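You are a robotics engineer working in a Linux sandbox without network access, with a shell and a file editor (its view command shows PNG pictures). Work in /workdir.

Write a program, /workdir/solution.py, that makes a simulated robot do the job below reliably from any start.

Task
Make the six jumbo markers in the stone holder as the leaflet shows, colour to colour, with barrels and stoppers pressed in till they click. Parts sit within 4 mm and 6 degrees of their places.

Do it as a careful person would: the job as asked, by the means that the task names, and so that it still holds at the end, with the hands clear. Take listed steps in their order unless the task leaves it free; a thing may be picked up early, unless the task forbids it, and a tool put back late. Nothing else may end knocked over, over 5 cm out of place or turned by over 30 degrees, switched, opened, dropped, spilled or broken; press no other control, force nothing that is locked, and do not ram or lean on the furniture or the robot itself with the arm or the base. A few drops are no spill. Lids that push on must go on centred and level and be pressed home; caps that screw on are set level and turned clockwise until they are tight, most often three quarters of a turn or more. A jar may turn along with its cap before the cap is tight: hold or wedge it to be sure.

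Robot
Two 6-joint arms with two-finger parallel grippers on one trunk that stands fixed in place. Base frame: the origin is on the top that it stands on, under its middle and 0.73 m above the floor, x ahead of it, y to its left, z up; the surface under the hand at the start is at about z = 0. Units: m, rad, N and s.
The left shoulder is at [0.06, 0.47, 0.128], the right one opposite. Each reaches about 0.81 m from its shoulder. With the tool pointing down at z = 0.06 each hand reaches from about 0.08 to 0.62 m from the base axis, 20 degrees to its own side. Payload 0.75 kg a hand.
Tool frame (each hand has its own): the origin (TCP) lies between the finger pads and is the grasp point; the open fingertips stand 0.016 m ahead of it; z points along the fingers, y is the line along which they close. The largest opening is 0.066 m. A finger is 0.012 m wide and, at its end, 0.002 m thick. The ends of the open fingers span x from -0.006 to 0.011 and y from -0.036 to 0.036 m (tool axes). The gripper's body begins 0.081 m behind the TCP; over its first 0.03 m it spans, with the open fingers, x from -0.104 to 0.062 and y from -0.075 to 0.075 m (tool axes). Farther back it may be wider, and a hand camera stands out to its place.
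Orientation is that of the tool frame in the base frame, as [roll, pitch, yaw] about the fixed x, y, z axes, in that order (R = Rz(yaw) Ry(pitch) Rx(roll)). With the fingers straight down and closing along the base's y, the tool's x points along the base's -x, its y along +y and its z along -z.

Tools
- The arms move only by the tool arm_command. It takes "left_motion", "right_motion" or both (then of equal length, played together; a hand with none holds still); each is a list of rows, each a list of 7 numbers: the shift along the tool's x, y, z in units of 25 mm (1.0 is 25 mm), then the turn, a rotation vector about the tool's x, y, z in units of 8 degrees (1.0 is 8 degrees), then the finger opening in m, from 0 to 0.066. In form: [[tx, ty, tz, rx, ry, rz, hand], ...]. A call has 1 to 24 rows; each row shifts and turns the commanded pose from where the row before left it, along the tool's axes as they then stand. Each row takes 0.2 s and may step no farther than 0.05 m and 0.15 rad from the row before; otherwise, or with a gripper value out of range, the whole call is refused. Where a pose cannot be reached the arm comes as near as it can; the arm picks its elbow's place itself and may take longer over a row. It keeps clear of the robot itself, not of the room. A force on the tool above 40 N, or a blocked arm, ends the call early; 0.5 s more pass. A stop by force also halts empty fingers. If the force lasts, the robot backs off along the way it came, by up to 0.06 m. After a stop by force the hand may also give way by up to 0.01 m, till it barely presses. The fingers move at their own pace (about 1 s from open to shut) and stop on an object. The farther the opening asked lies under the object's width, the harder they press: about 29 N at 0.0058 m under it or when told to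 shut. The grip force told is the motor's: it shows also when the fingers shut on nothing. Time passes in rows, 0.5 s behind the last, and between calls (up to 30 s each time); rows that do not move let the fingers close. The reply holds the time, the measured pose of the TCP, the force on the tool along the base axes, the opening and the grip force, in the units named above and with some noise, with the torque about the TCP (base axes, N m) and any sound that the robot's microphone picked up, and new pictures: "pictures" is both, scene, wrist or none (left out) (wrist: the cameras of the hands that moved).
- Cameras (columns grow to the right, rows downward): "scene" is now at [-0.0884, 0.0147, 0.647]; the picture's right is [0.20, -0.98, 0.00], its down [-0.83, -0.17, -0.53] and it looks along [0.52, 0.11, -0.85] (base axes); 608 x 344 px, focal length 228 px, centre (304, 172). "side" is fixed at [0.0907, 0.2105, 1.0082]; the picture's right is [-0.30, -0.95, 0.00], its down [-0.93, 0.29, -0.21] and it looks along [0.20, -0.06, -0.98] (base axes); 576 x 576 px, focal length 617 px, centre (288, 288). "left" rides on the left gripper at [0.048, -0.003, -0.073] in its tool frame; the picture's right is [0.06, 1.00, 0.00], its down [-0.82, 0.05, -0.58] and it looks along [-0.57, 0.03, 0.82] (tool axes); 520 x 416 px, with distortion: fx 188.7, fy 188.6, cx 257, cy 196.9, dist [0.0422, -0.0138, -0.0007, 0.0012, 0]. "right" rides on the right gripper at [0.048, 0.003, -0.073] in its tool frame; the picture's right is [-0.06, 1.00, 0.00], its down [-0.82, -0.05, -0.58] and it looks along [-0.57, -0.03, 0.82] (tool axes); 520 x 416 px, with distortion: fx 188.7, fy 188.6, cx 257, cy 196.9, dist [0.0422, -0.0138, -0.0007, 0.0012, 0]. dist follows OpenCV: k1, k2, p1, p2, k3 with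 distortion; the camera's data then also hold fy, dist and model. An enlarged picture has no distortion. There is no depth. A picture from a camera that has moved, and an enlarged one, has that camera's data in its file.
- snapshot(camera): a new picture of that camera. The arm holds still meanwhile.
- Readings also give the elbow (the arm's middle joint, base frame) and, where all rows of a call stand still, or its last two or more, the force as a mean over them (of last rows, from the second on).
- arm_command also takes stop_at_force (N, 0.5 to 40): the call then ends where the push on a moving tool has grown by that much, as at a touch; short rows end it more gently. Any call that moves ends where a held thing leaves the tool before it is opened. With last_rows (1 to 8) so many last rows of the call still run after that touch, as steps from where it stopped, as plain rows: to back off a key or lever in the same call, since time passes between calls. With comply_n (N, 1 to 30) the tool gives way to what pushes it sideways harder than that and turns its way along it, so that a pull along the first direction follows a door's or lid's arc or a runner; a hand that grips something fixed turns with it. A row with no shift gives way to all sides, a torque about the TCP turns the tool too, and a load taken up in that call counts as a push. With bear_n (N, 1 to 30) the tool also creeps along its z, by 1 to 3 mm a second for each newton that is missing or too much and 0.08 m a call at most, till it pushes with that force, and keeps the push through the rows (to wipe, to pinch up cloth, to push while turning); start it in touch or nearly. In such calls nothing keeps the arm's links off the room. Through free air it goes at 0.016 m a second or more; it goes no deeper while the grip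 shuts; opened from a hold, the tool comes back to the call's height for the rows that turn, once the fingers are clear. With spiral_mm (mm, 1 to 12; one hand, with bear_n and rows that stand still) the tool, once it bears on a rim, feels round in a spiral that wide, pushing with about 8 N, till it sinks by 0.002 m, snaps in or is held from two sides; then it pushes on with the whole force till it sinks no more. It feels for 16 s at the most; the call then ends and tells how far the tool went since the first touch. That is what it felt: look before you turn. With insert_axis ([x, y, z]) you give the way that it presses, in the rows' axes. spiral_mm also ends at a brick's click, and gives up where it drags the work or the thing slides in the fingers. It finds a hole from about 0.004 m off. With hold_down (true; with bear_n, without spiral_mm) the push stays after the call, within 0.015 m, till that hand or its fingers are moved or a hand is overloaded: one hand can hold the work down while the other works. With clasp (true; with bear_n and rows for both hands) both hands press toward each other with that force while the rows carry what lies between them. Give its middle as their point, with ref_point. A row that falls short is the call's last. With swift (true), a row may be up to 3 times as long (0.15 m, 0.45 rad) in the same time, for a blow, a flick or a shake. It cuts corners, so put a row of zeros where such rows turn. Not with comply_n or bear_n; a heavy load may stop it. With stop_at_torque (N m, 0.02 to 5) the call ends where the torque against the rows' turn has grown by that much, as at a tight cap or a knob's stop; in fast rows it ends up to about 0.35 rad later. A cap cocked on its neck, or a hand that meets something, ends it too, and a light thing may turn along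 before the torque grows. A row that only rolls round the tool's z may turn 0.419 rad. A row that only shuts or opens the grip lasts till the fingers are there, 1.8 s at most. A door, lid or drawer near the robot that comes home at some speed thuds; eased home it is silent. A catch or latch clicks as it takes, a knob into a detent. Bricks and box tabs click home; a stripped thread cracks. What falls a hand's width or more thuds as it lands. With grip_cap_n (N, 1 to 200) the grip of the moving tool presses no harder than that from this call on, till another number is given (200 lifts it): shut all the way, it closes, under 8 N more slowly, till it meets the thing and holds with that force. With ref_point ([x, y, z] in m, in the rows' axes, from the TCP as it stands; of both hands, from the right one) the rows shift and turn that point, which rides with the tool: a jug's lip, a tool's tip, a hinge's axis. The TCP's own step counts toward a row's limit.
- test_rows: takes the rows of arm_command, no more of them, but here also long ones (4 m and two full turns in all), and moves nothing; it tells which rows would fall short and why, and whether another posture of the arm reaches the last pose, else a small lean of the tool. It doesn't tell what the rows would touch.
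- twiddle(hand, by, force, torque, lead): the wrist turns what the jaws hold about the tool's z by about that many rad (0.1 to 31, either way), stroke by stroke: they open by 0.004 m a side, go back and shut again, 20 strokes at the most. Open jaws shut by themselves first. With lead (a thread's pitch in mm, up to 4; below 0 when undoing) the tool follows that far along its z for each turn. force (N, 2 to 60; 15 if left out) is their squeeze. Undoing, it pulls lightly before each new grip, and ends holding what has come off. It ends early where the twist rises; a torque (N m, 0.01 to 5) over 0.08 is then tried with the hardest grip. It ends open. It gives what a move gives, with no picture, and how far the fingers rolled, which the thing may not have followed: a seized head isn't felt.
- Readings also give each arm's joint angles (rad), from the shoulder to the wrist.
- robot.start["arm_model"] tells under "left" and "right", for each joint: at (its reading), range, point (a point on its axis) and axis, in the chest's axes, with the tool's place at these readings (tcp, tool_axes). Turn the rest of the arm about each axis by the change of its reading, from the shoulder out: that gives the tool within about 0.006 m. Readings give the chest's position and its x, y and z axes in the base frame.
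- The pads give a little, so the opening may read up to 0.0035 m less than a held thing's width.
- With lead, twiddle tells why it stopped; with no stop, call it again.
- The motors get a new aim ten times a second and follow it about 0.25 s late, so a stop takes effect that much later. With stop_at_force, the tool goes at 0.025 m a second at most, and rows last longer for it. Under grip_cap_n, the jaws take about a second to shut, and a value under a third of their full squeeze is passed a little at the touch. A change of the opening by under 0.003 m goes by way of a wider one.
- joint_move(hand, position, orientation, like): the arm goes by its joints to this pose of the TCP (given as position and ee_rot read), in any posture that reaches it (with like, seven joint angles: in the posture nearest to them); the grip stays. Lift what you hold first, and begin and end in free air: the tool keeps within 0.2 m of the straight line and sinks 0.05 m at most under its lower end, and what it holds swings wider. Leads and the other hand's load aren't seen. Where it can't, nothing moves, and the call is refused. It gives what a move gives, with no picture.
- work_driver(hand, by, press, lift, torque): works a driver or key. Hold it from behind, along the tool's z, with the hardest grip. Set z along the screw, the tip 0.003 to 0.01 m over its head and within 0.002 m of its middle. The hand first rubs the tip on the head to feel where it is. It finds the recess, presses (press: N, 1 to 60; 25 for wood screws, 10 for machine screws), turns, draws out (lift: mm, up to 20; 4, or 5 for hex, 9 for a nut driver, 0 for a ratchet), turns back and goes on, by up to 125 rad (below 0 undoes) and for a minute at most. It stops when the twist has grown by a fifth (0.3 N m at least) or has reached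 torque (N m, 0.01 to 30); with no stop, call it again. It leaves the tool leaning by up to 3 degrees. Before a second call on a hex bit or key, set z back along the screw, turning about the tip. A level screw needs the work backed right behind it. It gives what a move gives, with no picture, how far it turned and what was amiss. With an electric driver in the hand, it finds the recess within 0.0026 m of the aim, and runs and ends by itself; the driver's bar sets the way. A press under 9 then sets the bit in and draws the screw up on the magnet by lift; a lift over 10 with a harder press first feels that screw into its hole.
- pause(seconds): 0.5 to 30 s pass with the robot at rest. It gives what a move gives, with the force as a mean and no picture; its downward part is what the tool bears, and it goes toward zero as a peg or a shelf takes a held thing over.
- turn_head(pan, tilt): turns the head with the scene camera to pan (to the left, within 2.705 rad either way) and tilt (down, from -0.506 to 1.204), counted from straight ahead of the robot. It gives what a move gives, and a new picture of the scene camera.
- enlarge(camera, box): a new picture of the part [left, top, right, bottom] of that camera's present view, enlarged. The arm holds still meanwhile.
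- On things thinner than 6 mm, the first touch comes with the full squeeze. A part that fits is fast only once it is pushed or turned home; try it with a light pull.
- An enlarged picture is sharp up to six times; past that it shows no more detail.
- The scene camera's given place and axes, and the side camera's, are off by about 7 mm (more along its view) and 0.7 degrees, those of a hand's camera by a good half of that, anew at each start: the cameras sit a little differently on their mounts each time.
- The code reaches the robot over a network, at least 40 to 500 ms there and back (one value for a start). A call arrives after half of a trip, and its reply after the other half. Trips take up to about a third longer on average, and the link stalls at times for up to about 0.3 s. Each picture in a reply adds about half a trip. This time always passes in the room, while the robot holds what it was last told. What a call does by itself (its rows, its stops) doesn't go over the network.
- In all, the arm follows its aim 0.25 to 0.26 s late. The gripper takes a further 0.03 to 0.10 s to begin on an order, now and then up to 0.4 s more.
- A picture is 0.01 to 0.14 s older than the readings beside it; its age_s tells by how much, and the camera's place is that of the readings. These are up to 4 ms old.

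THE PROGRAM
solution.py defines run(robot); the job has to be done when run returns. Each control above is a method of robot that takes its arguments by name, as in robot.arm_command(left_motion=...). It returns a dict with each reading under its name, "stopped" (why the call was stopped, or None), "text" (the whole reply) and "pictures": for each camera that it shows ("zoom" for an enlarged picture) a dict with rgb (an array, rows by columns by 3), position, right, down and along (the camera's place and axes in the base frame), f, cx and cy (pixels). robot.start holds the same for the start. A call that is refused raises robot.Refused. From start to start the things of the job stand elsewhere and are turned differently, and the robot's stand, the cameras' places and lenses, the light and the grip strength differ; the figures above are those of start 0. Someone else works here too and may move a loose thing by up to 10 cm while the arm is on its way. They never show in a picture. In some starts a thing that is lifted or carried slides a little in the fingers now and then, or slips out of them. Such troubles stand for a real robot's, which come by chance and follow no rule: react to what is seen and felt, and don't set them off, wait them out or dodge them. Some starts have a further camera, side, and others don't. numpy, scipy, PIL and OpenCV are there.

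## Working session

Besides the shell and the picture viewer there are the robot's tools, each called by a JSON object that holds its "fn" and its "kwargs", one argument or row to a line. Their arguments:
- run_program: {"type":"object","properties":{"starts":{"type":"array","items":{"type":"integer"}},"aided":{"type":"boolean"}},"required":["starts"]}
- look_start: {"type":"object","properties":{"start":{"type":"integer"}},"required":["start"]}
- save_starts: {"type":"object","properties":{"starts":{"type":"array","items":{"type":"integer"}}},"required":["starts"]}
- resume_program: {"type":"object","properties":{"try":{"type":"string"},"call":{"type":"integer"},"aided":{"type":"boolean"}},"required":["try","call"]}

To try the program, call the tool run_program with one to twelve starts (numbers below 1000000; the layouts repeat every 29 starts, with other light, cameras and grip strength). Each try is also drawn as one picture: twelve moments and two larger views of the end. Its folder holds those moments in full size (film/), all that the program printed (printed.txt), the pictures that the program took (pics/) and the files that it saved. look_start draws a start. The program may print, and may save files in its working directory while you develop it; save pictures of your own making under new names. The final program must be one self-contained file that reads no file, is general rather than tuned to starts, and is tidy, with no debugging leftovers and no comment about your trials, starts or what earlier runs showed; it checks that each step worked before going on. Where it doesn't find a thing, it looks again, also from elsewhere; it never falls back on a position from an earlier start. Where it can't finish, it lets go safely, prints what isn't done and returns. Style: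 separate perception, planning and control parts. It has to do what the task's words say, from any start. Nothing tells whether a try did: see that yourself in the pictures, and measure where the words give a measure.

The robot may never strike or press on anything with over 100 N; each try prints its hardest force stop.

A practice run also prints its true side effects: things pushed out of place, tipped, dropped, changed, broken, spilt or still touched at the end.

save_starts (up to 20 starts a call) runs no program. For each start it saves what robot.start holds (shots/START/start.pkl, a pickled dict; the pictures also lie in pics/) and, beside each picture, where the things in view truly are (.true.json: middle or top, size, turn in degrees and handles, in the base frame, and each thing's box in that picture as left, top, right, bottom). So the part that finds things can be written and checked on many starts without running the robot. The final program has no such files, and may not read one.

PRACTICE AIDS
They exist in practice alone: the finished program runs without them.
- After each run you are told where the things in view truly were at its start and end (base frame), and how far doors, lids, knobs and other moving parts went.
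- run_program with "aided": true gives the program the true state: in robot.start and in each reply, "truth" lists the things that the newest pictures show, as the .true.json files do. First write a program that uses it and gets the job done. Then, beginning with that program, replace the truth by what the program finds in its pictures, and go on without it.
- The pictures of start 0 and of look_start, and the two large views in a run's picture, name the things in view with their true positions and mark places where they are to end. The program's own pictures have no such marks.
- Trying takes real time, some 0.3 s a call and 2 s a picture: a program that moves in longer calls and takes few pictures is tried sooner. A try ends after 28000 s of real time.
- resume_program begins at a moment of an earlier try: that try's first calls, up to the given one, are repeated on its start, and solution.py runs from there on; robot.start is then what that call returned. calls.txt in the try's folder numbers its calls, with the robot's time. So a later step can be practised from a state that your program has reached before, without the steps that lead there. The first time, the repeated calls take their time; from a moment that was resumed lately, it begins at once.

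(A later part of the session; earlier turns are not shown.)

```bash
cd /workdir; cat src/e_plan.py
```

```text
# ======================================================================================
# Planning: the arm, the grasp and the way
# ======================================================================================

UPPER_ARM, FOREARM, WRIST_TO_TCP = 0.306, 0.300, 0.200
REACH = 0.590               # of the wrist from the shoulder, a little short of the stretched arm
WRIST_PITCH = (0.32, 2.08)  # clear of the straight wrist and of the joint's stop
WRIST_ROLL = 2.6
LENS = np.array([0.046, 0.0, -0.074])
HOVER = 0.035               # the gap at which a hand first looks at what it is to take or enter
SPINS = turn(np.radians(np.arange(0, 360, 10))[:, None] * UP)
SLANTS = np.radians([-140, -125, -110, -90, -70, -55, -30, -15, 0, 10, 18, 26, 34, 42, 49, 55, 61, 75, 90, 110, 125, 140])
BEST_SLANT = {BARREL: 0.35, CORE: 0.55, STOPPER: 0.5}
RELAY_COST = 3.0            # of setting a part down and taking it again


class Linkage:
    """An arm's geometry, and how its grip truly lies from where the readings put the TCP.

    A posture is the arm's heading, the slopes of upper arm and forearm and the wrist's roll, pitch and roll.
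    """

    def __init__(self, shoulder):
        self.shoulder = shoulder
        self.forget()

    def forget(self):
        self.offset = np.zeros(3)
        self.grip_in_tool = Pose((0.0029, 0.0, 0.0008))

    def grip(self, tool):
        return (tool @ self.grip_in_tool).shifted(self.offset)

    def tool(self, grip):
        return grip.shifted(-self.offset) @ self.grip_in_tool.inverse()

    def correct(self, tool, grip):
        """Take in that the grip was seen at this pose while the readings gave that tool pose."""
        self.grip_in_tool = Pose(self.grip_in_tool.p, tool.R.T @ grip.R)
        self.offset = grip.p - tool(self.grip_in_tool.p)

    @staticmethod
    def forearm_frames(heading, slope):
        return Rotation.from_euler("ZY", np.c_[heading, np.pi / 2 - slope])

    def postures(self, grips):
        """The nearest postures within the arm's limits, and the strain in each (infinite where it falls short)."""
        tools = self.tool(grips)
        x, y, height = (tools.p - WRIST_TO_TCP * tools.axis - self.shoulder).T
        wanted = norm([x, y, height], axis=0)
        span = np.clip(wanted, 0.16, REACH)
        slope, heading = np.arcsin(np.clip(height / span, -1, 1)), np.arctan2(y, x)
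        upper = slope + np.arccos((UPPER_ARM ** 2 + span ** 2 - FOREARM ** 2) / (2 * UPPER_ARM * span))
        fore = slope - np.arccos((FOREARM ** 2 + span ** 2 - UPPER_ARM ** 2) / (2 * FOREARM * span))
        wrist = self.forearm_frames(heading, fore).as_matrix().swapaxes(1, 2) @ tools.R
        roll, spin = np.arctan2(wrist[:, 1, 2], wrist[:, 0, 2]), np.arctan2(wrist[:, 2, 1], -wrist[:, 2, 0])
        pitch = np.arccos(np.clip(wrist[:, 2, 2], -1, 1))
        allowed = np.clip(pitch, *WRIST_PITCH)
        strain = (1.5 * excess(span, 0.49, REACH) + excess(pitch, 0.7, WRIST_PITCH[0]) + excess(pitch, 1.85, WRIST_PITCH[1])
                  + excess(np.hypot(x, y), 0.14, 0.07) + 0.2 * roll ** 2 + 0.1 * spin ** 2)
        short = (span != wanted) | (pitch != allowed) | (abs(roll) > 2.0) | (abs(spin) > WRIST_ROLL) | (abs(heading) > 2.0)
        return np.c_[heading, upper, fore, roll, allowed, spin], np.where(short, np.inf, strain)

    def frames(self, postures):
        """The grip's pose, the elbow and the wrist in each posture."""
        heading, upper, fore = postures.T[:3]
        forearm = self.forearm_frames(heading, fore)
        elbow = self.shoulder + UPPER_ARM * self.forearm_frames(heading, upper).apply(UP)
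        wrist = elbow + FOREARM * forearm.apply(UP)
        R = (forearm * Rotation.from_euler("ZYZ", postures[:, 3:])).as_matrix()
        return self.grip(Pose(wrist + WRIST_TO_TCP * R[..., 2], R)), elbow, wrist


def excess(value, harmless, limit):
    """A cost that grows from 0 at a harmless value to 1 at the limit."""
    return np.maximum((value - harmless) / (limit - harmless), 0.0) ** 2


def gripper_hull(*openings):
    """Points on the gripper in the grip's frame, each with the room that it needs as a fourth column."""
    points = []
    for back in (0.0, 0.006, 0.012, 0.02, 0.028, 0.038, 0.048, 0.06, 0.075):
        grown = min(back, 0.06)
        half, thickness = 0.005 + 0.38 * grown, 0.002 + 0.43 * grown
        points += [(x, side * (opening / 2 + y), TIP - back, 0.0015 + 0.08 * back) for side in (-1, 1)
                   for opening in openings for x in np.linspace(-half, half, 3) for y in (0.0, thickness)]
    for box in (((-0.021, 0.021), (-0.075, 0.075), (-0.098, -0.073)),    # the fingers' rail
                ((0.038, 0.061), (-0.012, 0.012), (-0.095, -0.072)),     # the hand's camera
                ((-0.107, -0.06), (-0.025, 0.025), (-0.115, -0.092)),    # the bracket opposite
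                ((-0.125, -0.04), (-0.025, 0.025), (-0.14, -0.12))):
        xs, ys, zs = (np.linspace(low, high, 1 + int(np.ceil((high - low) / 0.025))) for low, high in box)
        points += [(x, y, z, 0.009) for x in xs for y in ys for z in zs]
    return np.array(points + [(0.0, 0.0, z, 0.048) for z in (-0.14, -0.17, -0.2)])


def part_hull(shape, pose):
    heights = np.arange(0.005, shape.length, 0.008)
    return np.c_[pose(-heights[:, None] * UP), np.full(len(heights), shape.radius)]


class Obstacles:
    """All that an arm must keep clear of, as boxes with their upright edges rounded."""

    def __init__(self, world, linkages, but=()):
        self.solids = []
        for part in world.located():
            if part not in but:
                radius, length = part.shape.radius, part.shape.length
                self.add(part.pose @ Pose(-length / 2 * UP), (radius, radius, length / 2), radius)
        for block in world.blocks():
            self.add(block.pose @ Pose(block.size[2] / 2 * UP), np.array(block.size) / 2, 0.0)
        self.add(Pose(), (0.045, 0.045, 0.7), 0.045)  # the head's pole and its foot
        self.add(Pose(), (0.07, 0.07, 0.03), 0.07)
        for linkage in linkages:
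            self.add(Pose(linkage.shoulder * LEVEL), (0.075, 0.075, 0.16), 0.075)
            self.add(Pose(linkage.shoulder * LEVEL), (0.105, 0.105, 0.02), 0.105)
        if world.leaflet is not None:
            left, right = world.leaflet
            back = unit(np.cross(left - right, UP))
            sheet = Pose((left + right) / 2, attitude(np.cos(0.4) * UP + np.sin(0.4) * back))
            self.add(sheet @ Pose((0.1, 0.0, 0.1)), (0.1, norm(left - right) / 2 + 0.01, 0.2), 0.0)

    def add(self, pose, half, rounding):
        self.solids.append((pose, np.array(half) - rounding * LEVEL, rounding))

    def distance(self, points, most=0.1):
        """How far each point is from the nearest solid, up to most."""
        flat = points.reshape(-1, 3)
        nearest = np.full(len(flat), most)
        x, y, z = (np.ascontiguousarray(c) for c in flat.T)
        for pose, half, rounding in self.solids:
            low, high = (pose.p + sign * (abs(pose.R) @ half + rounding + most) for sign in (-1, 1))
            near = np.flatnonzero((x > low[0]) & (x < high[0]) & (y > low[1]) & (y < high[1]) & (z < high[2]))
            a, b, c = (abs((flat[near] - pose.p) @ pose.R) - half).T
            side = np.hypot(np.maximum(a, 0), np.maximum(b, 0)) + np.minimum(np.maximum(a, b), 0) - rounding
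            gap = np.hypot(np.maximum(side, 0), np.maximum(c, 0)) + np.minimum(np.maximum(side, c), 0)
            nearest[near] = np.minimum(nearest[near], gap)
        return nearest.reshape(points.shape[:-1])

    def clearance(self, linkage, postures, hull):
        """The least room to spare round the hand and the forearm in each posture."""
        grips, elbow, wrist = linkage.frames(postures)
        hand = hull[:, :3] @ grips.R.swapaxes(1, 2) + grips.p[:, None]
        forearm = wrist[:, None] + np.linspace(0.1, 1, 7)[:, None] * (elbow - wrist)[:, None]
        return np.minimum((np.minimum(self.distance(hand, 0.085), hand[..., 2] + 0.004) - hull[:, 3]).min(1),
                          self.distance(forearm).min(1) - 0.055)


def working_opening(shape):
    return 2 * shape.radius + 0.015


def holds(shape):
    """The ways to hold a part, as its poses in the grip's frame: each depth of pinch with each slant."""
    R = np.tile(turn((np.pi + SLANTS)[:, None] * [0.0, 1.0, 0.0]), (len(shape.pinches), 1, 1))
    return Pose(PINCH + np.repeat(shape.pinches, len(SLANTS))[:, None] * R[..., 2], R)


def slant_of(in_hand):
    """The angle between the fingers and the part's axis; above 0, its tip lies on the camera's side."""
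    return np.arctan2(-in_hand.axis[..., 0], -in_hand.axis[..., 2])


def pinch_of(in_hand):
    return ((in_hand.p - PINCH) * in_hand.axis).sum(-1)


def clearing_lift(shape, pose, in_hand):
    """How far the hand must rise from gripping a part till the fingertips are clear of it."""
    return 0.006 + pinch_of(in_hand) * max(pose.axis[2], 0.0) + shape.radius * norm(pose.axis[:2])


@dataclass
class Move:
    """A plan to take a part with one arm and set it into a seat."""
    cost: float
    side: str
    grip: Pose
    seat: Seat


class Planner:
    def __init__(self, world, linkages):
        self.world, self.linkages = world, linkages

    def obstacles(self, *but):
        return Obstacles(self.world, self.linkages.values(), but)

    def best_grips(self, side, part, pose, in_hand, rise, host=None, shunned=()):
        """For each way of holding a part at this pose: the cost of the best grip pose, and that pose.

        The hand has to be able to come straight down from rise above, and to see the part on the way.
        Grips like the shunned ones cost more.
        """
        linkage, obstacles, count = self.linkages[side], self.obstacles(part, host), len(in_hand.p)
        spun = Pose(np.tile(pose.p, (len(SPINS), 1)), attitude(pose.axis) @ SPINS)
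        ways, spins = np.divmod(np.arange(count * len(SPINS)), len(SPINS))
        grips, rises = spun[spins] @ in_hand[ways].inverse(), (rise + np.zeros(count))[ways, None] * UP
        cost = np.where((grips.axis[:, 2] < -0.42) & (abs(grips.R[:, 2, 1]) < 0.15), 0.0, np.inf)
        for other in shunned:
            cost += 2.0 * np.exp(-(norm(grips.R - other.R, axis=(1, 2)) / 0.6) ** 2)
        hull = gripper_hull(2 * part.shape.radius, working_opening(part.shape))
        for share, weight in ((0.0, 1.0), (1.0, 0.3), (0.5, 0.0)):
            live = np.flatnonzero(np.isfinite(cost))
            if not len(live):
                break
            postures, strain = linkage.postures(grips[live].shifted(share * rises[live]))
            fine = np.isfinite(strain)
            room = np.full(len(live), -1.0)
            if fine.any():
                room[fine] = obstacles.clearance(linkage, postures[fine], hull)
            cost[live] += np.where(room < 0, np.inf, weight * np.where(fine, strain, 0) + 1.5 * excess(room, 0.01, 0.0))
        live = np.flatnonzero(np.isfinite(cost))
        watched = host.pose.p - 0.008 * UP if host else grips[live](PINCH)
        sight = watched + np.linspace(0.1, 0.8, 12)[:, None, None] * (grips[live](LENS) + rises[live] / 2 - watched)
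        cost[live] += 2.0 * (obstacles.distance(sight, 0.01).min(0) < 0.003)
        best = cost.reshape(count, -1).argmin(1) + np.arange(count) * len(SPINS)
        return cost[best], grips[best]

    def setting_grips(self, side, part, seat, in_hand, shunned=()):
        """Like best_grips, for setting a part into a seat. The camera has to see its tip and the hole."""
        cost, grips = self.best_grips(side, part, seat.pose, in_hand, seat.depth + HOVER, seat.host, shunned)
        slant, sight = slant_of(in_hand), in_hand(part.shape.tip - HOVER * UP) - LENS
        cost = cost + excess(abs(slant), 0.3, 0.0)
        if seat.depth:
            cost = (cost + ((slant - BEST_SLANT[part.shape]) / 0.4) ** 2 + 6 * excess(slant, 0.3, 0.0)
                    + 4 * excess(np.arctan2(sight[:, 0], sight[:, 2]), 0.1, 0.18)
                    + 0.6 * (pinch_of(in_hand) > 0.025))
        return np.where(cost < 30.0, cost, np.inf), grips

    def free_spots(self, part):
        """A few bare spots of the table with room for a part, between the arms if possible."""
        spots = self.world.bare_spots
        spots = spots[self.obstacles(part).distance(spots, 0.2) > 0.045 + part.shape.length / 2]
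        spots = spots[np.argsort(norm(spots - (0.25, 0.0, 0.0), axis=1))]
        chosen = []
        for spot in spots:
            if len(chosen) < 8 and all(norm(spot - other) > 0.07 for other in chosen):
                chosen.append(spot)
        return chosen

    def interim_seats(self, part):
        """Places to set a part down on the way: first those where it stands, then those where it lies."""
        spots = self.free_spots(part)
        upright = [Seat(resting(STOPPER, spot, UP)) for spot in spots if part.shape is STOPPER]
        lying = [Seat(resting(part.shape, spot, axis)) for spot in spots for axis in level_directions(8)]
        return self.world.rack_seats(part) + upright, lying

    def plan(self, part, shunned):
        """The best move that brings a part into its marker, or to where the next move can.

        shunned lists the grips that have failed, for each arm.
        """
        sides, final, ways = list(self.linkages), self.world.final_seat(part), holds(part.shape)
        rise = clearing_lift(part.shape, part.pose, ways) + HOVER
        host = final.host if self.world.in_seat(part) else None
        taking = {side: self.best_grips(side, part, part.pose, ways, rise, host, shunned[side]) for side in sides}
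        fitting = {side: self.setting_grips(side, part, final, ways)[0] for side in sides}

        def move_to(seat, setting, further):
            total = np.array([taking[side][0] + setting[side] for side in sides])
            arm, way = np.unravel_index(total.argmin(), total.shape)
            return Move(total.min() + further, sides[arm], taking[sides[arm]][1][way], seat)

        best = move_to(final, fitting, 0.0)
        least = min(taking[side][0].min() for side in sides) + min(fitting[side].min() for side in sides) + RELAY_COST
        for seats in self.interim_seats(part):
            for seat in seats:
                if best.cost <= least + 1.0:
                    break
                setting = {side: self.setting_grips(side, part, seat, ways)[0] for side in sides}
                further = min((setting[side] + fitting[side]).min() for side in sides) + RELAY_COST
                best = min(best, move_to(seat, setting, further), key=lambda move: move.cost)
            least += 3.0
        if not np.isfinite(best.cost):
            raise Trouble(f"no way to move the {part.name}")
        return best

    def plan_held(self, side, part, in_hand, seats, shunned=()):
        """The best move into one of these seats for a part as it is held, or None."""
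        options = [(*self.setting_grips(side, part, seat, in_hand[None], shunned), seat) for seat in seats]
        return min((Move(cost[0], side, grips[0], seat) for cost, grips, seat in options if np.isfinite(cost[0])),
                   key=lambda move: move.cost, default=None)

    def pointing_at(self, side, spot, distance, tilt):
        """The grip pose that points at a spot from this far, tilted away from the arm's shoulder."""
        outward = unit((spot - self.linkages[side].shoulder) * LEVEL)
        axis = np.sin(tilt) * outward - np.cos(tilt) * UP
        return Pose(spot - distance * axis, attitude(axis))

    def nearer_side(self, spot):
        return min(self.linkages, key=lambda side: norm(spot - self.linkages[side].shoulder))

    def search_spots(self, part):
        """Spots from which to look over the whole table: first one arm's and the nearest to where a part was."""
        first = self.nearer_side(part.last_seen)
        spots = lattice((0.18, 0.18), (0.54, 0.18), (0.0, 1.0)) + (0.22, 0.0, 0.0)
        spots = [spot for spot in spots if all(norm((spot - arm.shoulder) * LEVEL) > 0.17 for arm in self.linkages.values())]
        return sorted([part.last_seen * LEVEL] + spots,
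                      key=lambda spot: norm(spot - part.last_seen) + (self.nearer_side(spot) != first))

    def vantage(self, side, grip, hull):
        """The nearest pose back along the fingers that has plenty of room all round."""
        linkage = self.linkages[side]
        postures, _ = linkage.postures(grip.shifted(-np.arange(0.015, 0.3, 0.02)[:, None] * grip.axis))
        room = self.obstacles().clearance(linkage, postures, hull)
        return linkage.frames(postures)[0][np.argmax(np.minimum(room, 0.03))]

    def route(self, side, start, goal, hull):
        """The grip's poses along the lowest clear way from start to goal, in three legs: up, across and down."""
        linkage, obstacles, best = self.linkages[side], self.obstacles(), None
        for extra in np.arange(0.0, 0.2, 0.025):
            height = max(start.p[2], goal.p[2]) + extra
            up, down = (linkage.postures(end.shifted(np.linspace(
                0.0, height - end.p[2], 2 + int((height - end.p[2]) / 0.03))[:, None] * UP))[0] for end in (start, goal))
            legs = [up, np.linspace(up[-1], down[-1], 2 + int(abs(up[-1] - down[-1]).max() / 0.07)), down[::-1]]
            postures = np.vstack(legs)
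            places = linkage.frames(postures)[0].p
            aside = np.minimum(*(norm((places - end.p) * LEVEL, axis=1) for end in (start, goal)))
            spare = obstacles.clearance(linkage, postures, hull) - np.minimum(aside, 0.025)
            spare = spare[aside > 0.002].min(initial=0.0)
            if best is None or spare > best[0] + 0.002:
                best = spare, legs
            if spare >= 0.0:
                break
        return [linkage.frames(leg)[0] for leg in best[1] if abs(leg[-1] - leg[0]).max() > 0.003]
```

```bash
cd /workdir; cat src/f_arm.py src/g_hand.py
```

```text
# ======================================================================================
# Control: one arm
# ======================================================================================

FULLY_OPEN = 0.066
TOUCH = 6.0  # N: a growth of the force that the joints' friction does not explain


def line(a, b, stride):
    """Poses from a (left out) to b, no farther apart than one row may step."""
    rotation = rotvec_of(b.R @ a.R.T)
    count = int(max(1, np.ceil(norm(b.p - a.p) / stride), np.ceil(norm(rotation) / 0.14)))
    return [Pose(a.p + share * (b.p - a.p), turn(share * rotation) @ a.R) for share in np.arange(1, count + 1) / count]


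class Arm:
    """Moves one arm and keeps its readings."""

    def __init__(self, robot, side):
        self.robot, self.side = robot, side
        chest = Pose(robot.start["chest position"], np.transpose(robot.start["chest axes"]))
        self.linkage = Linkage(chest(np.array(robot.start["arm_model"][side]["point"][1])))
        self.clicks = 0
        self.read(robot.start)
        self.aim = self.tool  # where the rows have left the commanded pose
        self.asked_opening = FULLY_OPEN
        self.drag = 3.0       # the upward force that friction shows on the way down

    def read(self, reply):
        self.tool = Pose(reply[f"{self.side}_position"],
                         Rotation.from_euler("xyz", reply[f"{self.side}_ee_rot"]).as_matrix())
        self.force = np.array(reply[f"{self.side}_ft_force"])
        self.opening = reply[f"{self.side}_grip_width"]
        self.clicks += "snap" in reply["text"]

    @property
    def grip(self):
        return self.linkage.grip(self.tool)

    @property
    def push(self):
        """How hard the hand presses down on something."""
        return self.force[2] - self.drag

    def command(self, *aims, stride=0.045):
        """Lead the commanded pose through these tool poses."""
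        rows = []
        for aim in aims:
            for pose in line(self.aim, aim, stride):
                step = self.aim.inverse() @ pose
                rows.append(np.r_[step.p / 0.025, rotvec_of(step.R) / np.radians(8), self.asked_opening].tolist())
                self.aim = pose
        for first in range(0, len(rows), 24):
            reply = self.robot.arm_command(**{f"{self.side}_motion": rows[first:first + 24]})
            self.read(reply)
            trace(self, rows, reply)  # DEV
            if reply["stopped"] or "out of reach" in reply["text"]:
                self.aim = self.tool
                raise Trouble(f"the {self.side} arm stopped: {reply['stopped'] or 'out of reach'}")

    def shift(self, by, stride=0.045):
        self.command(self.aim.shifted(by), stride=stride)

    def set_opening(self, opening):
        self.asked_opening = float(opening)
        self.command(self.aim)

    def nudge(self, by, twist, about):
        """Shift the commanded pose, and turn it about this point of the grip's frame."""
        self.command(self.aim.turned(turn(twist), self.tool(about)).shifted(by))

    def relax(self, R):
        """Stop pressing and return to this commanded attitude, so that the hand does not jump when the fingers open."""
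        self.command(Pose(self.tool.p - 0.002 * UP, R))

    def follow(self, legs):
        """Go along a route, coming to rest after each leg so that no corner is cut."""
        for leg in legs:
            tools = self.linkage.tool(leg)
            self.command(*(tools[i] for i in range(1, len(tools.p))))

    def lower(self, goal, point, tolerance):
        """Bring the grip down to its goal pose, steering so that this point of its frame comes out right.

        The joints' friction keeps the path straight only while they turn one way, so a miss is
        mended by rising and coming down again.
        """
        for attempt in range(4):
            forces = []
            for _ in range(16):
                miss = goal(point) - self.grip(point)
                sideways, height = miss * LEVEL, -miss[2]
                if height < 0.0012:
                    break
                twist = rotvec_of(goal.R @ self.grip.R.T)
                gain = 0.5 if norm(sideways) < 0.001 else 0.9
                self.nudge(gain * sideways - np.clip(0.55 * height, 0.002, 0.02) * UP,
                           twist * (height > 0.012 and norm(twist) > 0.012), point)
                if self.push > TOUCH:
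                    raise Trouble(f"the {self.side} hand met something on its way down")
                forces.append(self.force[2])
            if len(forces) > 2:
                self.drag = max(np.median(forces[-3:]), 2.0)
            note("  lowered", attempt, miss * 1000)  # DEV
            if norm(sideways) < tolerance * (1 + 0.25 * attempt) or attempt == 3:
                return
            self.shift(0.024 * UP + 0.5 * sideways)

    def touch_down(self, farthest, step, force):
        """Go down in steps till the hand presses with this force, then stop pressing."""
        for _ in range(round(farthest / step)):
            if self.push > force:
                break
            self.shift(-step * UP)
        self.relax(self.aim.R)


# ======================================================================================
# Control: taking and setting parts by sight and feel
# ======================================================================================

NEAR = 0.008          # the gap at the last look
HARDEST_PRESS = 22.0  # N
TEST_PULL = 5.0       # N, too little to undo a click


class Replan(Exception):
    """A close look or a touch shows that the plan for this move has to be made anew."""


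class Hand:
    """An arm with its camera and the part that it holds."""

    def __init__(self, arm, eye, planner):
        self.arm, self.eye, self.planner, self.world = arm, eye, planner, planner.world
        self.side = arm.side
        self.held = self.in_hand = None
        self.parked = self.calibrated = False
        self.oriented = False  # whether it has seen a block since the last survey

    # ---------------------------------------------------------------- moving about

    def hull(self):
        hull = gripper_hull(max(self.arm.opening, self.arm.asked_opening))
        return np.vstack([hull, part_hull(self.held.shape, self.in_hand)]) if self.held else hull

    def go(self, grip):
        self.parked = False
        self.arm.follow(self.planner.route(self.side, self.arm.grip, grip, self.hull()))

    def go_near(self, grip):
        self.go(self.planner.vantage(self.side, grip, self.hull()))

    def park(self, ahead=0.335):
        """Wait at the arm's own side, out of the way of the other arm and of the head's view."""
        if not self.parked:
            if not self.holding() and self.arm.asked_opening == 0.0:
                self.arm.set_opening(self.arm.opening + 0.012)
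            self.go_near(Pose((ahead, self.arm.linkage.shoulder[1], 0.25), attitude([np.sin(0.5), 0.0, -np.cos(0.5)])))
            self.parked = True

    def holding(self):
        """Whether the fingers still have the held part between them."""
        if self.held and self.arm.opening < 2 * self.held.shape.radius - 0.006:
            self.held.lose(self.arm.grip.p)
            self.held = None
        return self.held is not None

    def check_hold(self):
        part = self.held
        if not self.holding():
            raise Trouble(f"the {part.name} has left the {self.side} hand")

    # ---------------------------------------------------------------- looking

    def calibrate(self):
        """Find the camera's place by the fingertips, against another background if they do not show well."""
        for ahead in (0.335, 0.27, 0.4):
            if self.calibrated or self.held:
                return
            self.parked &= ahead == 0.335
            self.park(ahead)
            if self.arm.asked_opening < FULLY_OPEN:
                self.arm.set_opening(FULLY_OPEN)
            self.calibrated = self.eye.calibrate(self.arm.grip, self.arm.opening)

    def look(self, block, span, settled=False, but=None):
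        """Take a picture, measure the held part in it, and set the arm's readings right by a block.

        Without a given block, the one that shows best is used if it can be.
        """
        look = self.eye.look(self.world, self.arm.grip, self.arm.opening)
        dump_look(self, look, block, span, settled)  # DEV
        if self.held:
            self.check_hold()
            in_hand = look.measure_held(self.held, self.in_hand, settled)
            if in_hand is None:
                raise Replan
            self.in_hand = in_hand
        landmark = block or look.clearest_block()
        if look.locate(landmark, span, but, 0.02 if self.oriented else 0.04):
            self.arm.linkage.correct(self.arm.tool, look.grip)
            self.oriented = True
            note("  offset", self.side, self.arm.linkage.offset * 1000, np.degrees(rotvec_of(self.arm.linkage.grip_in_tool.R)))  # DEV
        elif block or (self.oriented and len(look.block_outline(landmark, look.camera)) > 200):
            if not self.oriented:
                self.arm.linkage.forget()
            raise Trouble(f"the {landmark.name} is not where it was")
        return look

    def refind(self, part, look, span):
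        """Bring a part's pose up to date from a look; a loose one is sought farther if need be."""
        in_hole = part.block or self.world.in_seat(part)
        pose = look.measure(part, part.pose, span) if in_hole or span < 0.01 else None
        if not pose and not in_hole:
            pose = look.search(part, part.pose.p, 0.13)
        if not pose:
            part.not_at += (part.pose(part.shape.tip / 2),)
            part.lose(part.pose.p)
            raise Trouble(f"the {part.name} is not where it was")
        error = (part.pose(part.shape.tip / 2) - pose(part.shape.tip / 2)) * LEVEL
        if not look.located and norm(error) < 0.02:  # the part is then the best landmark for what stands beside it
            self.arm.linkage.offset += error
            pose = pose.shifted(error)
        part.put(pose, part.block, part.hole)

    def look_from(self, spot, distance):
        """A look at a spot that leaves the arm's readings as they are."""
        self.arm.asked_opening = FULLY_OPEN
        self.go_near(self.planner.pointing_at(self.side, spot, distance, 0.2))
        look = self.eye.look(self.world, self.arm.grip, self.arm.opening)
        dump_look(self, look, None, 0.04, False)  # DEV
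        look.locate(look.clearest_block(), 0.04, farthest=0.04)
        return look

    # ---------------------------------------------------------------- taking

    def take(self, part, grip):
        """Take a part by this grip pose and draw it out of its hole."""
        arm, shape, planned = self.arm, part.shape, part.pose
        lift = clearing_lift(shape, planned, grip.inverse() @ planned)

        def goal(gap=-lift):
            pose = part.pose
            if angle_between(pose.axis, planned.axis) > 0.25 or norm(pose.p - planned.p) > 0.025:
                raise Replan
            swing = np.eye(3) if part.upright else turn_onto(planned.axis, pose.axis)
            return grip.turned(swing, planned.p).shifted(pose.p - planned.p + (lift + gap) * UP)

        arm.asked_opening = working_opening(shape)
        self.go_near(goal(HOVER))
        self.refind(part, self.look(part.block, 0.04), 0.01)
        self.go(goal(HOVER - 0.006))
        self.refind(part, self.look(part.block, 0.012), 0.006)
        arm.lower(goal(NEAR - 0.006), PINCH, 0.003)
        self.refind(part, self.look(part.block, 0.006), 0.004)
        arm.lower(goal(), PINCH, 0.0025)
        arm.set_opening(0.0)
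        if abs(arm.opening - 2 * shape.radius + 0.0015) > 0.003:
            arm.set_opening(working_opening(shape))
            raise Trouble(f"the fingers did not close on the {part.name}")
        found = arm.grip.inverse() @ part.pose
        self.held, self.in_hand = part, Pose(found.p * (1, 0, 1), attitude(unit(found.axis * (1, 0, 1))))
        note("  took", part.name, found.p * 1000, np.degrees(slant_of(found)), found.axis)  # DEV
        in_seat, in_rack = self.world.in_seat(part), part.block is not None
        part.put(None)
        if in_seat or in_rack:
            self.draw_out(self.world.final_seat(part) if in_seat else None)

    def draw_out(self, seat):
        """Draw the held part out of its hole. A stopper that proves to be fast in its barrel is left there."""
        if seat and seat.host and self.held.shape is STOPPER and self.is_fast():
            self.arm.touch_down(0.045, 0.004, 0.6 * HARDEST_PRESS)
            self.settle_in(seat)
        else:
            self.arm.shift(0.045 * UP, 0.015)

    def is_fast(self):
        """Try with a light pull whether the held part has snapped in."""
        height = self.arm.tool.p[2]
        for _ in range(12):
            self.arm.shift(0.003 * UP)
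            if self.arm.tool.p[2] > height + 0.003:
                break
            if -self.arm.force[2] > self.arm.drag + TEST_PULL:
                return True
        return False

    # ---------------------------------------------------------------- setting

    def put(self, grip, seat):
        """Set the held part into a seat, with the hand turned about as in this grip pose."""
        arm, part = self.arm, self.held

        def goal(gap):
            pose = self.world.final_seat(part).pose if seat.host else seat.pose
            swing = turn_onto(grip.R @ self.in_hand.axis, pose.axis)
            if norm(rotvec_of(swing)) > 0.2:
                raise Replan
            R = swing @ grip.R
            return Pose(pose.p - R @ self.in_hand.p + (seat.depth + gap) * (pose.axis if seat.depth else UP), R)

        def sight(span, settled=False):
            look = self.look(seat.block, span, settled)
            if seat.host and seat.host.shape is BARREL:
                seat.host.put(look.measure(seat.host, seat.host.pose, 0.003) or seat.host.pose, seat.block, seat.hole)

        self.go_near(goal(HOVER))
        self.look(seat.block, 0.04)
        self.go(goal(HOVER))
        sight(0.012)
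        arm.lower(goal(NEAR), self.in_hand(part.shape.tip), 0.002)
        sight(0.004, settled=True)
        arm.lower(goal(0.0015), self.in_hand(part.shape.tip), 0.0008 if part.shape is STOPPER and seat.host else 0.0015)
        if not seat.depth:
            arm.touch_down(0.012, 0.002, 1.5)
        if not seat.depth or self.insert(goal(0.0) @ self.in_hand, seat):
            self.settle_in(seat)
        else:
            self.draw_out(seat)

    def insert(self, start, seat):
        """Lead the held part down from the mouth of its hole, where it has the start pose; whether it arrives.

        The soft joints give way under the push, which each step makes up for.
        """
        arm, shape = self.arm, self.held.shape
        clicks_home, clicks = shape.clicks and seat.host, arm.clicks
        pinch, aimed, facing = -pinch_of(self.in_hand) * UP, arm.aim.R, arm.grip.R
        for _ in range(40):
            self.check_hold()
            pose = arm.grip @ self.in_hand
            depth = (start.p - pose.p) @ start.axis
            note("  depth", round(depth * 1000, 1), "push", round(arm.push, 1), "tip", (pose(shape.tip) - start(shape.tip)) * 1000, "top", (pose.p - start.p) * 1000)  # DEV
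            allowed = HARDEST_PRESS if clicks_home and depth > 0.5 * seat.depth else TOUCH
            if arm.clicks > clicks or arm.push > allowed or depth > seat.depth + (0.008 if clicks_home else -0.003):
                break
            steered = shape.tip + (pinch - shape.tip) * np.clip(depth / 0.015, 0.0, 1.0)
            sideways = (start(steered - depth * UP) - pose(steered)) * LEVEL
            step, pressing = 0.003 if shape is STOPPER or depth < 0.002 else 0.005, arm.push > 2.5
            arm.nudge((0.9 if pressing else 0.5) * sideways - step * start.axis,
                      0.8 * pressing * rotvec_of(facing @ arm.grip.R.T), PINCH)
        arm.relax(aimed)
        return arm.clicks > clicks if clicks_home else depth > seat.depth - 0.003

    def release(self, lift):
        """Open the fingers and rise."""
        shape, self.held = self.held.shape, None
        self.arm.set_opening(working_opening(shape))
        self.arm.shift(lift * UP)

    def settle_in(self, seat):
        """Let go of the held part in its seat, rise and see that it is there."""
        part, shape, host = self.held, self.held.shape, seat.host
        self.check_hold()
        part.fitted = host is not None
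        if host and shape is not CORE:
            part.put(host.pose.shifted((FITTED_TOP[shape] - FITTED_TOP[host.shape]) * host.pose.axis), seat.block, seat.hole)
        elif seat.block and not host:
            part.stand_in(seat.block, seat.hole, RACKED_TOP[shape])
        elif not host:
            part.put(seat.pose)
        self.release(clearing_lift(shape, seat.pose, self.in_hand) + 0.03)
        if host:
            topmost = host if shape is CORE else part  # a core has sunk in if the barrel's mouth shows
            pose = self.look(seat.block, 0.012, but=part).measure(topmost, topmost.pose, 0.006)
            if not pose:
                part.lose(seat.pose.p)
                raise Trouble(f"the {part.name} does not show in its place")
            topmost.put(pose, seat.block, seat.hole)
            note("  SEATED", part.name, topmost.local.p * 1000, topmost.local.axis)  # DEV

    def lay_down(self):
        """Set the held part on the table by feel alone."""
        part = self.held
        spot = min(self.planner.free_spots(part), key=lambda spot: norm(spot - self.arm.linkage.shoulder),
                   default=self.arm.grip.p * LEVEL)
        self.go_near(self.planner.pointing_at(self.side, spot + (part.shape.length + 0.02) * UP, 0.0, 0.6))
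        self.arm.touch_down(self.arm.grip.p[2] + 0.01, 0.005, 3.0)
        part.lose(spot)
        self.release(0.06)
```

```bash
cd /workdir; cat src/h_job.py dev/dbg.py dev/build.sh dev/rp.py dev/see.py dev/tr.sh dev/sub.py
```

```text
# ======================================================================================
# Control: the whole job
# ======================================================================================

MOVES_PER_PART = 8


class Job:
    def __init__(self, robot):
        self.robot, self.world = robot, World()
        arms = [Arm(robot, side) for side in ("left", "right")]
        self.planner = Planner(self.world, {arm.side: arm.linkage for arm in arms})
        self.hands = {arm.side: Hand(arm, Eye(robot, arm.side), self.planner) for arm in arms}
        self.surveyed = False  # whether the last survey can still be trusted

    def survey(self):
        for hand in sorted(self.hands.values(), key=lambda hand: hand.parked):
            hand.park()
            hand.calibrate()
            hand.oriented = False
        view = overview(self.robot)
        dump_survey(self, view)  # DEV
        Survey(self.world, view, view.stated).update([hand.held for hand in self.hands.values() if hand.holding()])
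        self.surveyed = True

    def use(self, side):
        for hand in self.hands.values():
            if hand.side != side:
                hand.park()
        return self.hands[side]

    def seek(self, part):
        """Look with the hands' cameras for a part that the head does not see: in its marker, then all over the table."""
        host = self.world.host(part)
        note("SEEK", part.name, part.last_seen)  # DEV
        look = self.use(self.planner.nearer_side(host.pose.p)).look_from(host.pose.p, part.shape.length / 2 + 0.03)
        if part.shape is CORE:
            part.fitted = look.located and look.shows_core(host)
        else:
            part.put(look.search_seat(part))
        for spot in self.planner.search_spots(part):
            if part.fitted or part.local:
                break
            part.put(self.use(self.planner.nearer_side(spot)).look_from(spot, 0.18).search(part))
        return part.fitted or part.local is not None

    def carry(self, hand, seat):
        """Bring the held part into a seat, or if that fails, set it down somewhere."""
        part, shunned = hand.held, []
        for attempt in range(7):
            move = self.planner.plan_held(hand.side, part, hand.in_hand, [seat], shunned) if seat and attempt < 4 else None
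            if not move:
                for seats in self.planner.interim_seats(part):
                    move = move or self.planner.plan_held(hand.side, part, hand.in_hand, seats, shunned)
            if not move:
                break
            note("PUT", part.name, hand.side, round(move.cost, 1), "final" if move.seat.host else move.seat.pose.p)  # DEV
            with suppress(Replan):
                hand.put(move.grip, move.seat)
            if not hand.held:
                return
            note("REPLAN put")  # DEV
            shunned += [move.grip] * (attempt > 0)
        hand.lay_down()
        self.surveyed = False

    def fit(self, part):
        """Bring one part into its marker, looking anew at the whole table after anything untoward."""
        shunned = {side: [] for side in self.hands}
        for _ in range(MOVES_PER_PART):
            taking = None
            try:
                if not self.surveyed:
                    self.survey()
                hand = next((hand for hand in self.hands.values() if hand.holding()), None)
                if not (hand or part.local or part.fitted or self.seek(part)):
                    print(f"the {part.name} is nowhere in sight")
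                    return
                if part.fitted:
                    return
                seat = self.world.final_seat(part)
                if not hand:
                    taking = self.planner.plan(part, shunned)
                    note("TAKE", part.name, taking.side, round(taking.cost, 1), part.pose.p, part.pose.axis)  # DEV
                    hand, seat = self.use(taking.side), taking.seat
                    hand.take(part, taking.grip)
                    taking = None
                if hand.held:
                    self.carry(hand, seat)
            except Replan:
                note("REPLAN take")  # DEV
            except Trouble as trouble:
                note("TROUBLE", trouble)  # DEV
                print(f"{trouble}; looking again")
                dev_limit()  # DEV
                self.surveyed = False
                if taking:
                    shunned[taking.side].append(taking.grip)
        self.clear_hands()

    def clear_hands(self):
        """Set down what is still held, and take both hands away from the work."""
        for hand in sorted(self.hands.values(), key=lambda hand: hand.parked):
            for attempt in range(3):
                with suppress(Trouble):
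                    if hand.holding():
                        self.carry(hand, None) if attempt == 0 else hand.lay_down()
                    hand.park()

    def work(self):
        for shape in (BARREL, CORE, STOPPER):
            self.surveyed = False
            for colour in 2 * list(range(6)):  # a part that has failed gets a second turn
                part = self.world.parts[shape, colour]
                if self.world.is_due(part):
                    self.fit(part)
        self.clear_hands()


def run(robot):
    robot = watched(robot)  # DEV
    job = Job(robot)
    try:
        job.work()
    finally:
        saveall()  # DEV
        missing = [part.name for part in job.world.parts.values() if not part.fitted]
        print("Not fitted: " + ", ".join(missing) if missing else "All six markers are made.")
import pickle
from PIL import Image
np.set_printoptions(precision=2, suppress=True, linewidth=200)
LOG=[]; PICS={}; VERB=[1]
LINES=[]; DUMPS=[]; CALLS=[0]
class watched:
    def __init__(s,robot): s._r=robot
    def __getattr__(s,n):
        a=getattr(s._r,n)
        if n in('start','Refused') or not callable(a): return a
        def f(**kw):
            CALLS[0]+=1; return a(**kw)
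        return f
def trace(arm,rows,r):
    extra=[l for l in r['text'].split('\n') if not l.startswith(('time','left_','right_','chest','head','left joints','right joints'))]
    LINES.append(f"      [{arm.side[0]} #{CALLS[0]} t={r['time']:.1f} n={len(rows)} p={arm.tool.p*1000} e={(arm.tool.p-arm.aim.p)*1000} a={np.degrees(norm(rotvec_of(arm.tool.R@arm.aim.R.T))):.1f} f={arm.force} w={arm.opening*1000:.1f}] {r['stopped'] or ''} {' '.join(extra)}")
def note(*a): LINES.append(' '.join(str(x) for x in a))
def P_(p): return None if p is None else (p.p,p.R)
def dump_world(w):
    return dict(blocks={b.name:P_(b.pose) for b in (w.holder,*w.racks.values())},leaflet=w.leaflet,bare=w.bare_spots,
      parts={p.name:(p.block.name if p.block else None,p.hole,P_(p.local),p.fitted,p.not_at) for p in w.parts.values()})
def load_world(d):
    w=World(); B={b.name:b for b in (w.holder,*w.racks.values())}; Q=lambda x:None if x is None else Pose(*x)
    for n,b in B.items(): b.pose=Q(d['blocks'][n])
    w.leaflet,w.bare_spots=d['leaflet'],d['bare']; w.named=dict(B)
    for p in w.parts.values():
        b,p.hole,l,p.fitted,p.not_at=d['parts'][p.name]; p.block=B.get(b); p.local=Q(l); w.named[p.name]=p
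    return w
def dump_look(h,look,block,span,settled):
    LINES.append(f'  LOOK #{CALLS[0]} {h.side} span {span}')
    DUMPS.append(dict(kind='look',call=CALLS[0],world=dump_world(h.world),grip=P_(look.grip),mount=P_(look.mount),opening=h.arm.opening,held=h.held.name if h.held else None,in_hand=P_(h.in_hand),block=block.name if block else None,span=span,settled=settled,fits=[],side=h.side,offset=h.arm.linkage.offset,git=P_(h.arm.linkage.grip_in_tool),shoulder=h.arm.linkage.shoulder))
def dump_survey(job,view):
    LINES.append(f'SURVEY #{CALLS[0]}')
    DUMPS.append(dict(kind='survey',call=CALLS[0],world=dump_world(job.world),held=[h.held.name for h in job.hands.values() if h.held],fits=[]))
def shown_fit(name,view,fit,*a):
    note('   ',name,fit.count(),round(fit.share(),2),*[np.round(x,2) for x in a])
    if DUMPS: DUMPS[-1]['fits'].append((CALLS[0],name,view.pixels(fit.camera,fit.outline.points).astype(np.float32),fit.matched))
def keep(name,pic,**kw):
    PICS[name]=dict(pic,**kw); Image.fromarray(pic['rgb']).save(name+'.png')
def saveall(): open('trace.txt','w').write('\n'.join(LINES)+'\n'); pickle.dump(DUMPS,open('dumps.pkl','wb'))
def draw(view,fits,k=2):
    im=cv2.resize(np.clip(view.rgb*255,0,255).astype(np.uint8),None,fx=k,fy=k,interpolation=cv2.INTER_CUBIC)
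    for f in fits:
        for u,m in zip(view.pixels(f.camera,f.outline.points),f.matched):
            if np.abs(u).max()<1e4: cv2.circle(im,tuple(((u+0.5)*k).astype(int)),1,(255,255,255) if m else (255,0,255),-1)
    return im
def toolR(head,tilt):
    c,s=np.cos(head),np.sin(head); z=np.array([c*np.sin(tilt),s*np.sin(tilt),-np.cos(tilt)]); y=np.array([-s,c,0]); return np.column_stack([np.cross(y,z),y,z])
def truth_world(truth):
    w=World(); T={t['name']:t for t in truth}; h=T['stone marker holder']
    w.holder.pose=on_table(*h['centre'][:2],np.radians(h['yaw']))
    for c in range(6): w.parts[CAP,c].stand_in(w.holder,c,FITTED_TOP[CAP])
    for shape,nm,slots in ((BARREL,'marker barrel',{4:3,0:4,2:5,1:0,5:1,3:2}),(CORE,'ink core',{2:6,4:7,0:8,5:9,3:10,1:11})):
        rack=w.racks[shape]; est=[]
        for c,i in slots.items():
            t=T.get(f'{COLOURS[c]} {nm}')
            if t: yaw=np.radians(t['yaw']); est.append(np.array(t['centre'][:2])-turn(UP*yaw)[:2,:2]@rack.holes[i])
            w.parts[shape,c].stand_in(rack,i,RACKED_TOP[shape])
        rack.pose=on_table(*np.mean(est,0),yaw)
    for c in range(6):
        t=T.get(f'{COLOURS[c]} end stopper')
        if t: w.parts[STOPPER,c].local=Pose([*t['centre'][:2],0.021])
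    return w
def saved_truth(s):
    import json,glob; T={}
    for f in glob.glob(f'/workdir/shots/{s}/pics/*.true.json'):
        j=json.load(open(f)); j=j['things'] if isinstance(j,dict) else j
        for t in j: T[t['name']]=t
    return list(T.values())
TROUBLES=[0]; MAXT=[14]
def dev_limit():
    TROUBLES[0]+=1
    if TROUBLES[0]>=MAXT[0]: raise SystemError('dev limit')
#!/bin/bash
# usage: build.sh        -> final program (DEV lines stripped);  build.sh dev [extra files] -> with tracing
cd /workdir
if [ "$1" = dev ]; then shift; cat src/*.py dev/dbg.py "$@" > solution.py; else cat src/*.py | grep -v '# DEV$' > solution.py; fi
python3 -m py_compile solution.py && wc -l solution.py
exec(open('/workdir/dev/load.py').read())
import json,sys,os
def pic(run,call):
    import glob
    calls=[int(l.split()[0]) for l in open(f'/workdir/runs/{run}/calls.txt') if l.strip().endswith('enlarge')]
    files=sorted(glob.glob(f'/workdir/runs/{run}/pics/*_zoom.json'),key=lambda f:int(os.path.basename(f).split('_')[0]))
    f=files[calls.index(call)+len(files)-len(calls)][:-5]; j=json.load(open(f+'.json')); j['rgb']=np.array(Image.open(f+'.png').convert('RGB')); return j
_D={}
def dumps(run):
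    if run not in _D: _D[run]=pickle.load(open(f'/workdir/runs/{run}/dumps.pkl','rb'))
    return _D[run]
def dump(run,call): return next(d for d in dumps(run) if d['call']==call)
def overlay(rgb,fits,k=2):
    im=cv2.resize(rgb,None,fx=k,fy=k,interpolation=cv2.INTER_CUBIC)
    for _,name,px,m in fits:
        if name.startswith('held moved') and not os.environ.get('MOVED'): continue
        for u,ok in zip(px,m):
            if np.abs(u).max()<1e4: cv2.circle(im,tuple(((u+0.5)*k).astype(int)),1,(255,255,255) if ok else (255,0,255),-1)
    return im
def relook(run,call):
    d=dump(run,call); w=load_world(d['world']); v=View(pic(run,call)); m=Pose(*d['mount']); mask_fingers(v,m,d['opening'])
    DUMPS.append(dict(fits=[])); return d,w,CloseLook(w,v,m,Pose(*d['grip']))
def resurvey(run,call):
    d=dump(run,call); t=[pic(run,call-3+i) for i in range(4)]
    v=View(dict(t[0],rgb=np.vstack([np.hstack([t[0]['rgb'],t[1]['rgb']]),np.hstack([t[2]['rgb'],t[3]['rgb']])])))
    return d,load_world(d['world']),v
def sheet(ims,cols,out,scale=1.0):
    h=max(i.shape[0] for i,_ in ims); w=max(i.shape[1] for i,_ in ims); rows=(len(ims)+cols-1)//cols
    S=np.zeros((rows*h,cols*w,3),np.uint8)
    for n,(i,t) in enumerate(ims):
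        i=i.copy(); cv2.putText(i,t,(5,int(18/scale)),0,0.55/scale,(255,255,0),max(1,int(1/scale))); S[n//cols*h:n//cols*h+i.shape[0],n%cols*w:n%cols*w+i.shape[1]]=i
    Image.fromarray(cv2.resize(S,None,fx=scale,fy=scale,interpolation=cv2.INTER_AREA)).save(out)
def world_overlay(v,w,k=1.0):
    cam=v.stated; o=world_outline(v,cam,w,w.blocks()+w.located()); return draw(v,[Fit(cam,o,np.ones(len(o),bool))],k)
exec(open('/workdir/dev/rp.py').read())
# usage: see.py cols scale run:call ...
ims=[]
for a in sys.argv[3:]:
    run,call=a.split(':'); call=int(call); d=dump(run,call)
    if d['kind']=='look': ims.append((overlay(pic(run,call)['rgb'],[f for f in d['fits'] if f[0]==call]),a))
    else:
        d,w,v=resurvey(run,call); nxt=dumps(run)[dumps(run).index(d)+1:]
        ims.append((world_overlay(v,load_world(nxt[0]['world']) if nxt else w),a))
sheet(ims,int(sys.argv[1]),'/tmp/see.png',float(sys.argv[2]))
#!/bin/bash
# tr.sh run pattern before after
grep -v '   loose' /workdir/runs/$1/trace.txt | grep -B${3:-10} -A${4:-0} -m${5:-9} "$2" | sed 's/np.float64//g' | cut -c1-175
def sub(path, old, new, count=1):
    path='/workdir/src/'+path if not path.startswith('/') else path
    s=open(path).read(); assert old in s, (path, old); open(path,'w').write(s.replace(old,new,count))
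def between(path, a, b, new):
    path='/workdir/src/'+path if not path.startswith('/') else path
    s=open(path).read(); i=s.index(a); j=s.index(b,i) if b else len(s); open(path,'w').write(s[:i]+new+s[j:])
```

```bash
cd /workdir; for s in 1022 1028 1030; do echo == $s; grep -E '^(TAKE|PUT|TROUBLE|REPLAN|SEEK|SURVEY)' runs/017_start$s/trace.txt | sed 's/np.float64//g' | awk '/stopper/{f=1} f' | cut -c1-120 | head -70; done
```

```text
== 1022
TAKE red stopper left 1.9 [ 0.23 -0.01  0.02] [-0.  0.  1.]
PUT red stopper left 1.9 final
REPLAN put
PUT red stopper left 5.7 final
REPLAN put
PUT red stopper left 6.6 final
TAKE orange stopper right 2.9 [ 0.2  -0.15  0.02] [-0.  0.  1.]
TROUBLE the orange stopper is not where it was
SURVEY #705
TAKE orange stopper left 0.1 [ 0.14 -0.11  0.02] [0. 0. 1.]
PUT orange stopper left 0.1 final
TAKE yellow stopper right 5.2 [ 0.33 -0.2   0.02] [-0.  0.  1.]
TROUBLE the yellow stopper is not where it was
SURVEY #755
SEEK yellow stopper [ 0.33 -0.2   0.02]
TROUBLE no way to move the yellow stopper
SURVEY #765
TROUBLE no way to move the yellow stopper
SURVEY #770
TROUBLE no way to move the yellow stopper
SURVEY #775
TROUBLE no way to move the yellow stopper
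SURVEY #780
TROUBLE no way to move the yellow stopper
SURVEY #785
TROUBLE no way to move the yellow stopper
SURVEY #790
TROUBLE no way to move the yellow stopper
SURVEY #795
TAKE green stopper left 0.8 [ 0.2  -0.07  0.02] [-0.  0.  1.]
PUT green stopper left 0.0 final
TAKE blue stopper left 0.2 [0.37 0.09 0.02] [-0.  0.  1.]
PUT blue stopper left 0.2 final
TAKE purple stopper left 0.2 [0.42 0.07 0.02] [-0.  0.  1.]
PUT purple stopper left 0.1 final
TROUBLE no way to move the yellow stopper
SURVEY #918
TROUBLE no way to move the yellow stopper
SURVEY #923
TROUBLE no way to move the yellow stopper
SURVEY #928
TROUBLE no way to move the yellow stopper
SURVEY #933
TROUBLE no way to move the yellow stopper
== 1028
TAKE red stopper right 0.1 [0.36 0.02 0.02] [-0. -0.  1.]
PUT red stopper right 0.0 final
TROUBLE no way to move the orange stopper
SURVEY #587
TROUBLE no way to move the orange stopper
SURVEY #592
TROUBLE no way to move the orange stopper
SURVEY #597
TROUBLE no way to move the orange stopper
SURVEY #602
TROUBLE no way to move the orange stopper
SURVEY #607
TROUBLE no way to move the orange stopper
SURVEY #612
TROUBLE no way to move the orange stopper
SURVEY #617
TROUBLE no way to move the orange stopper
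SURVEY #622
TAKE yellow stopper right 0.3 [ 0.46 -0.26  0.02] [ 0. -0.  1.]
PUT yellow stopper right 0.0 final
TAKE green stopper left 0.1 [ 0.37 -0.02  0.02] [-0.  0.  1.]
REPLAN take
TAKE green stopper left 0.1 [0.35 0.03 0.02] [0. 0. 1.]
PUT green stopper left 0.0 final
TROUBLE no way to move the blue stopper
SURVEY #734
TROUBLE no way to move the blue stopper
SURVEY #739
TROUBLE no way to move the blue stopper
SURVEY #744
TROUBLE no way to move the blue stopper
SURVEY #749
TROUBLE no way to move the blue stopper
SURVEY #754
TROUBLE no way to move the blue stopper
== 1030
TAKE red stopper left 0.0 [0.42 0.06 0.02] [-0.  0.  1.]
PUT red stopper left 0.0 final
TAKE orange stopper left 0.3 [0.39 0.24 0.02] [-0.  0.  1.]
PUT orange stopper left 0.2 final
REPLAN put
PUT orange stopper left 0.0 [0.13 0.09 0.02]
TROUBLE the left hand met something on its way down
SURVEY #742
PUT orange stopper left 0.0 [0.13 0.09 0.02]
TROUBLE the left hand met something on its way down
SURVEY #764
PUT orange stopper left 0.1 [0.13 0.09 0.02]
REPLAN put
PUT orange stopper left 5.5 final
REPLAN put
PUT orange stopper left 0.4 final
TAKE yellow stopper left 0.6 [ 0.16 -0.16  0.02] [0. 0. 1.]
PUT yellow stopper left 0.5 final
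REPLAN put
PUT yellow stopper left 0.7 final
TAKE green stopper right 2.0 [ 0.41 -0.2   0.02] [0. 0. 1.]
REPLAN take
TROUBLE no way to move the green stopper
SURVEY #886
TAKE green stopper right 2.0 [ 0.41 -0.2   0.02] [0. 0. 1.]
REPLAN take
TROUBLE no way to move the green stopper
SURVEY #898
TAKE green stopper right 2.0 [ 0.41 -0.2   0.02] [0. 0. 1.]
REPLAN take
TAKE green stopper right 8.0 [ 0.4  -0.22  0.  ] [-0.66  0.76 -0.01]
REPLAN take
TAKE green stopper right 2.2 [ 0.4  -0.23  0.02] [0.   0.01 1.  ]
REPLAN take
TROUBLE no way to move the green stopper
SURVEY #916
TAKE blue stopper left 0.0 [ 0.17 -0.06  0.02] [0. 0. 1.]
PUT blue stopper left 0.0 final
TAKE purple stopper left 0.1 [0.4  0.   0.02] [0. 0. 1.]
PUT purple stopper left 0.0 final
REPLAN put
PUT purple stopper left 0.1 final
REPLAN put
PUT purple stopper left 0.4 final
TAKE green stopper right 3.4 [ 0.41 -0.2   0.02] [0. 0. 1.]
REPLAN take
TAKE green stopper right 4.3 [ 0.38 -0.23  0.01] [0.01 0.02 1.  ]
TROUBLE the green stopper is not where it was
SURVEY #1057
TAKE green stopper right 3.6 [ 0.41 -0.2   0.02] [0. 0. 1.]
REPLAN take
TAKE green stopper right 3.8 [ 0.38 -0.23  0.01] [0.02 0.02 1.  ]
REPLAN take
TAKE green stopper right 3.6 [ 0.41 -0.22  0.02] [-0.    0.01  1.  ]
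TROUBLE the green stopper is not where it was
SURVEY #1077
TAKE green stopper right 3.8 [ 0.41 -0.2   0.02] [0. 0. 1.]
REPLAN take
TAKE green stopper right 4.0 [ 0.4  -0.23  0.02] [0.01 0.01 1.  ]
REPLAN take
TAKE green stopper right 3.8 [ 0.4  -0.2   0.03] [-0.   -0.01  1.  ]
REPLAN take
```

```bash
cd /workdir; export OMP_NUM_THREADS=1 OPENBLAS_NUM_THREADS=1; python3 dev/see.py 2 0.8 017_start1022:755 017_start1022:765 017_start1028:587 017_start1030:886; grep -n -B12 -A3 'TROUBLE the yellow stopper is not' runs/017_start1022/trace.txt | grep -v loose | cut -c1-170
```

```text
1670-    locate core rack 108 0.61 [-4.26 45.16 -6.69] [-2.67  0.35  1.79]
1681-  found yellow stopper 0.0 [np.float64(0.0), np.float64(0.0), np.float64(0.0), np.float64(0.0), np.float64(0.0), np.float64(0.0), np.float64(0.0), np.float64(0.0)]
1682:TROUBLE the yellow stopper is not where it was
1683-      [r #749 t=1097.5 n=7 p=[ 328.4 -228.3  250.3] e=[-1.2  -1.3  -7.43] a=0.8 f=[-0.6  0.5 -3.3] w=33.4]  
1684-      [r #750 t=1103.0 n=22 p=[ 330.5 -475.6  256. ] e=[ 1.27  0.09 -0.93] a=1.3 f=[ 4.  -0.4  2.4] w=33.4]  
1685-SURVEY #755
```

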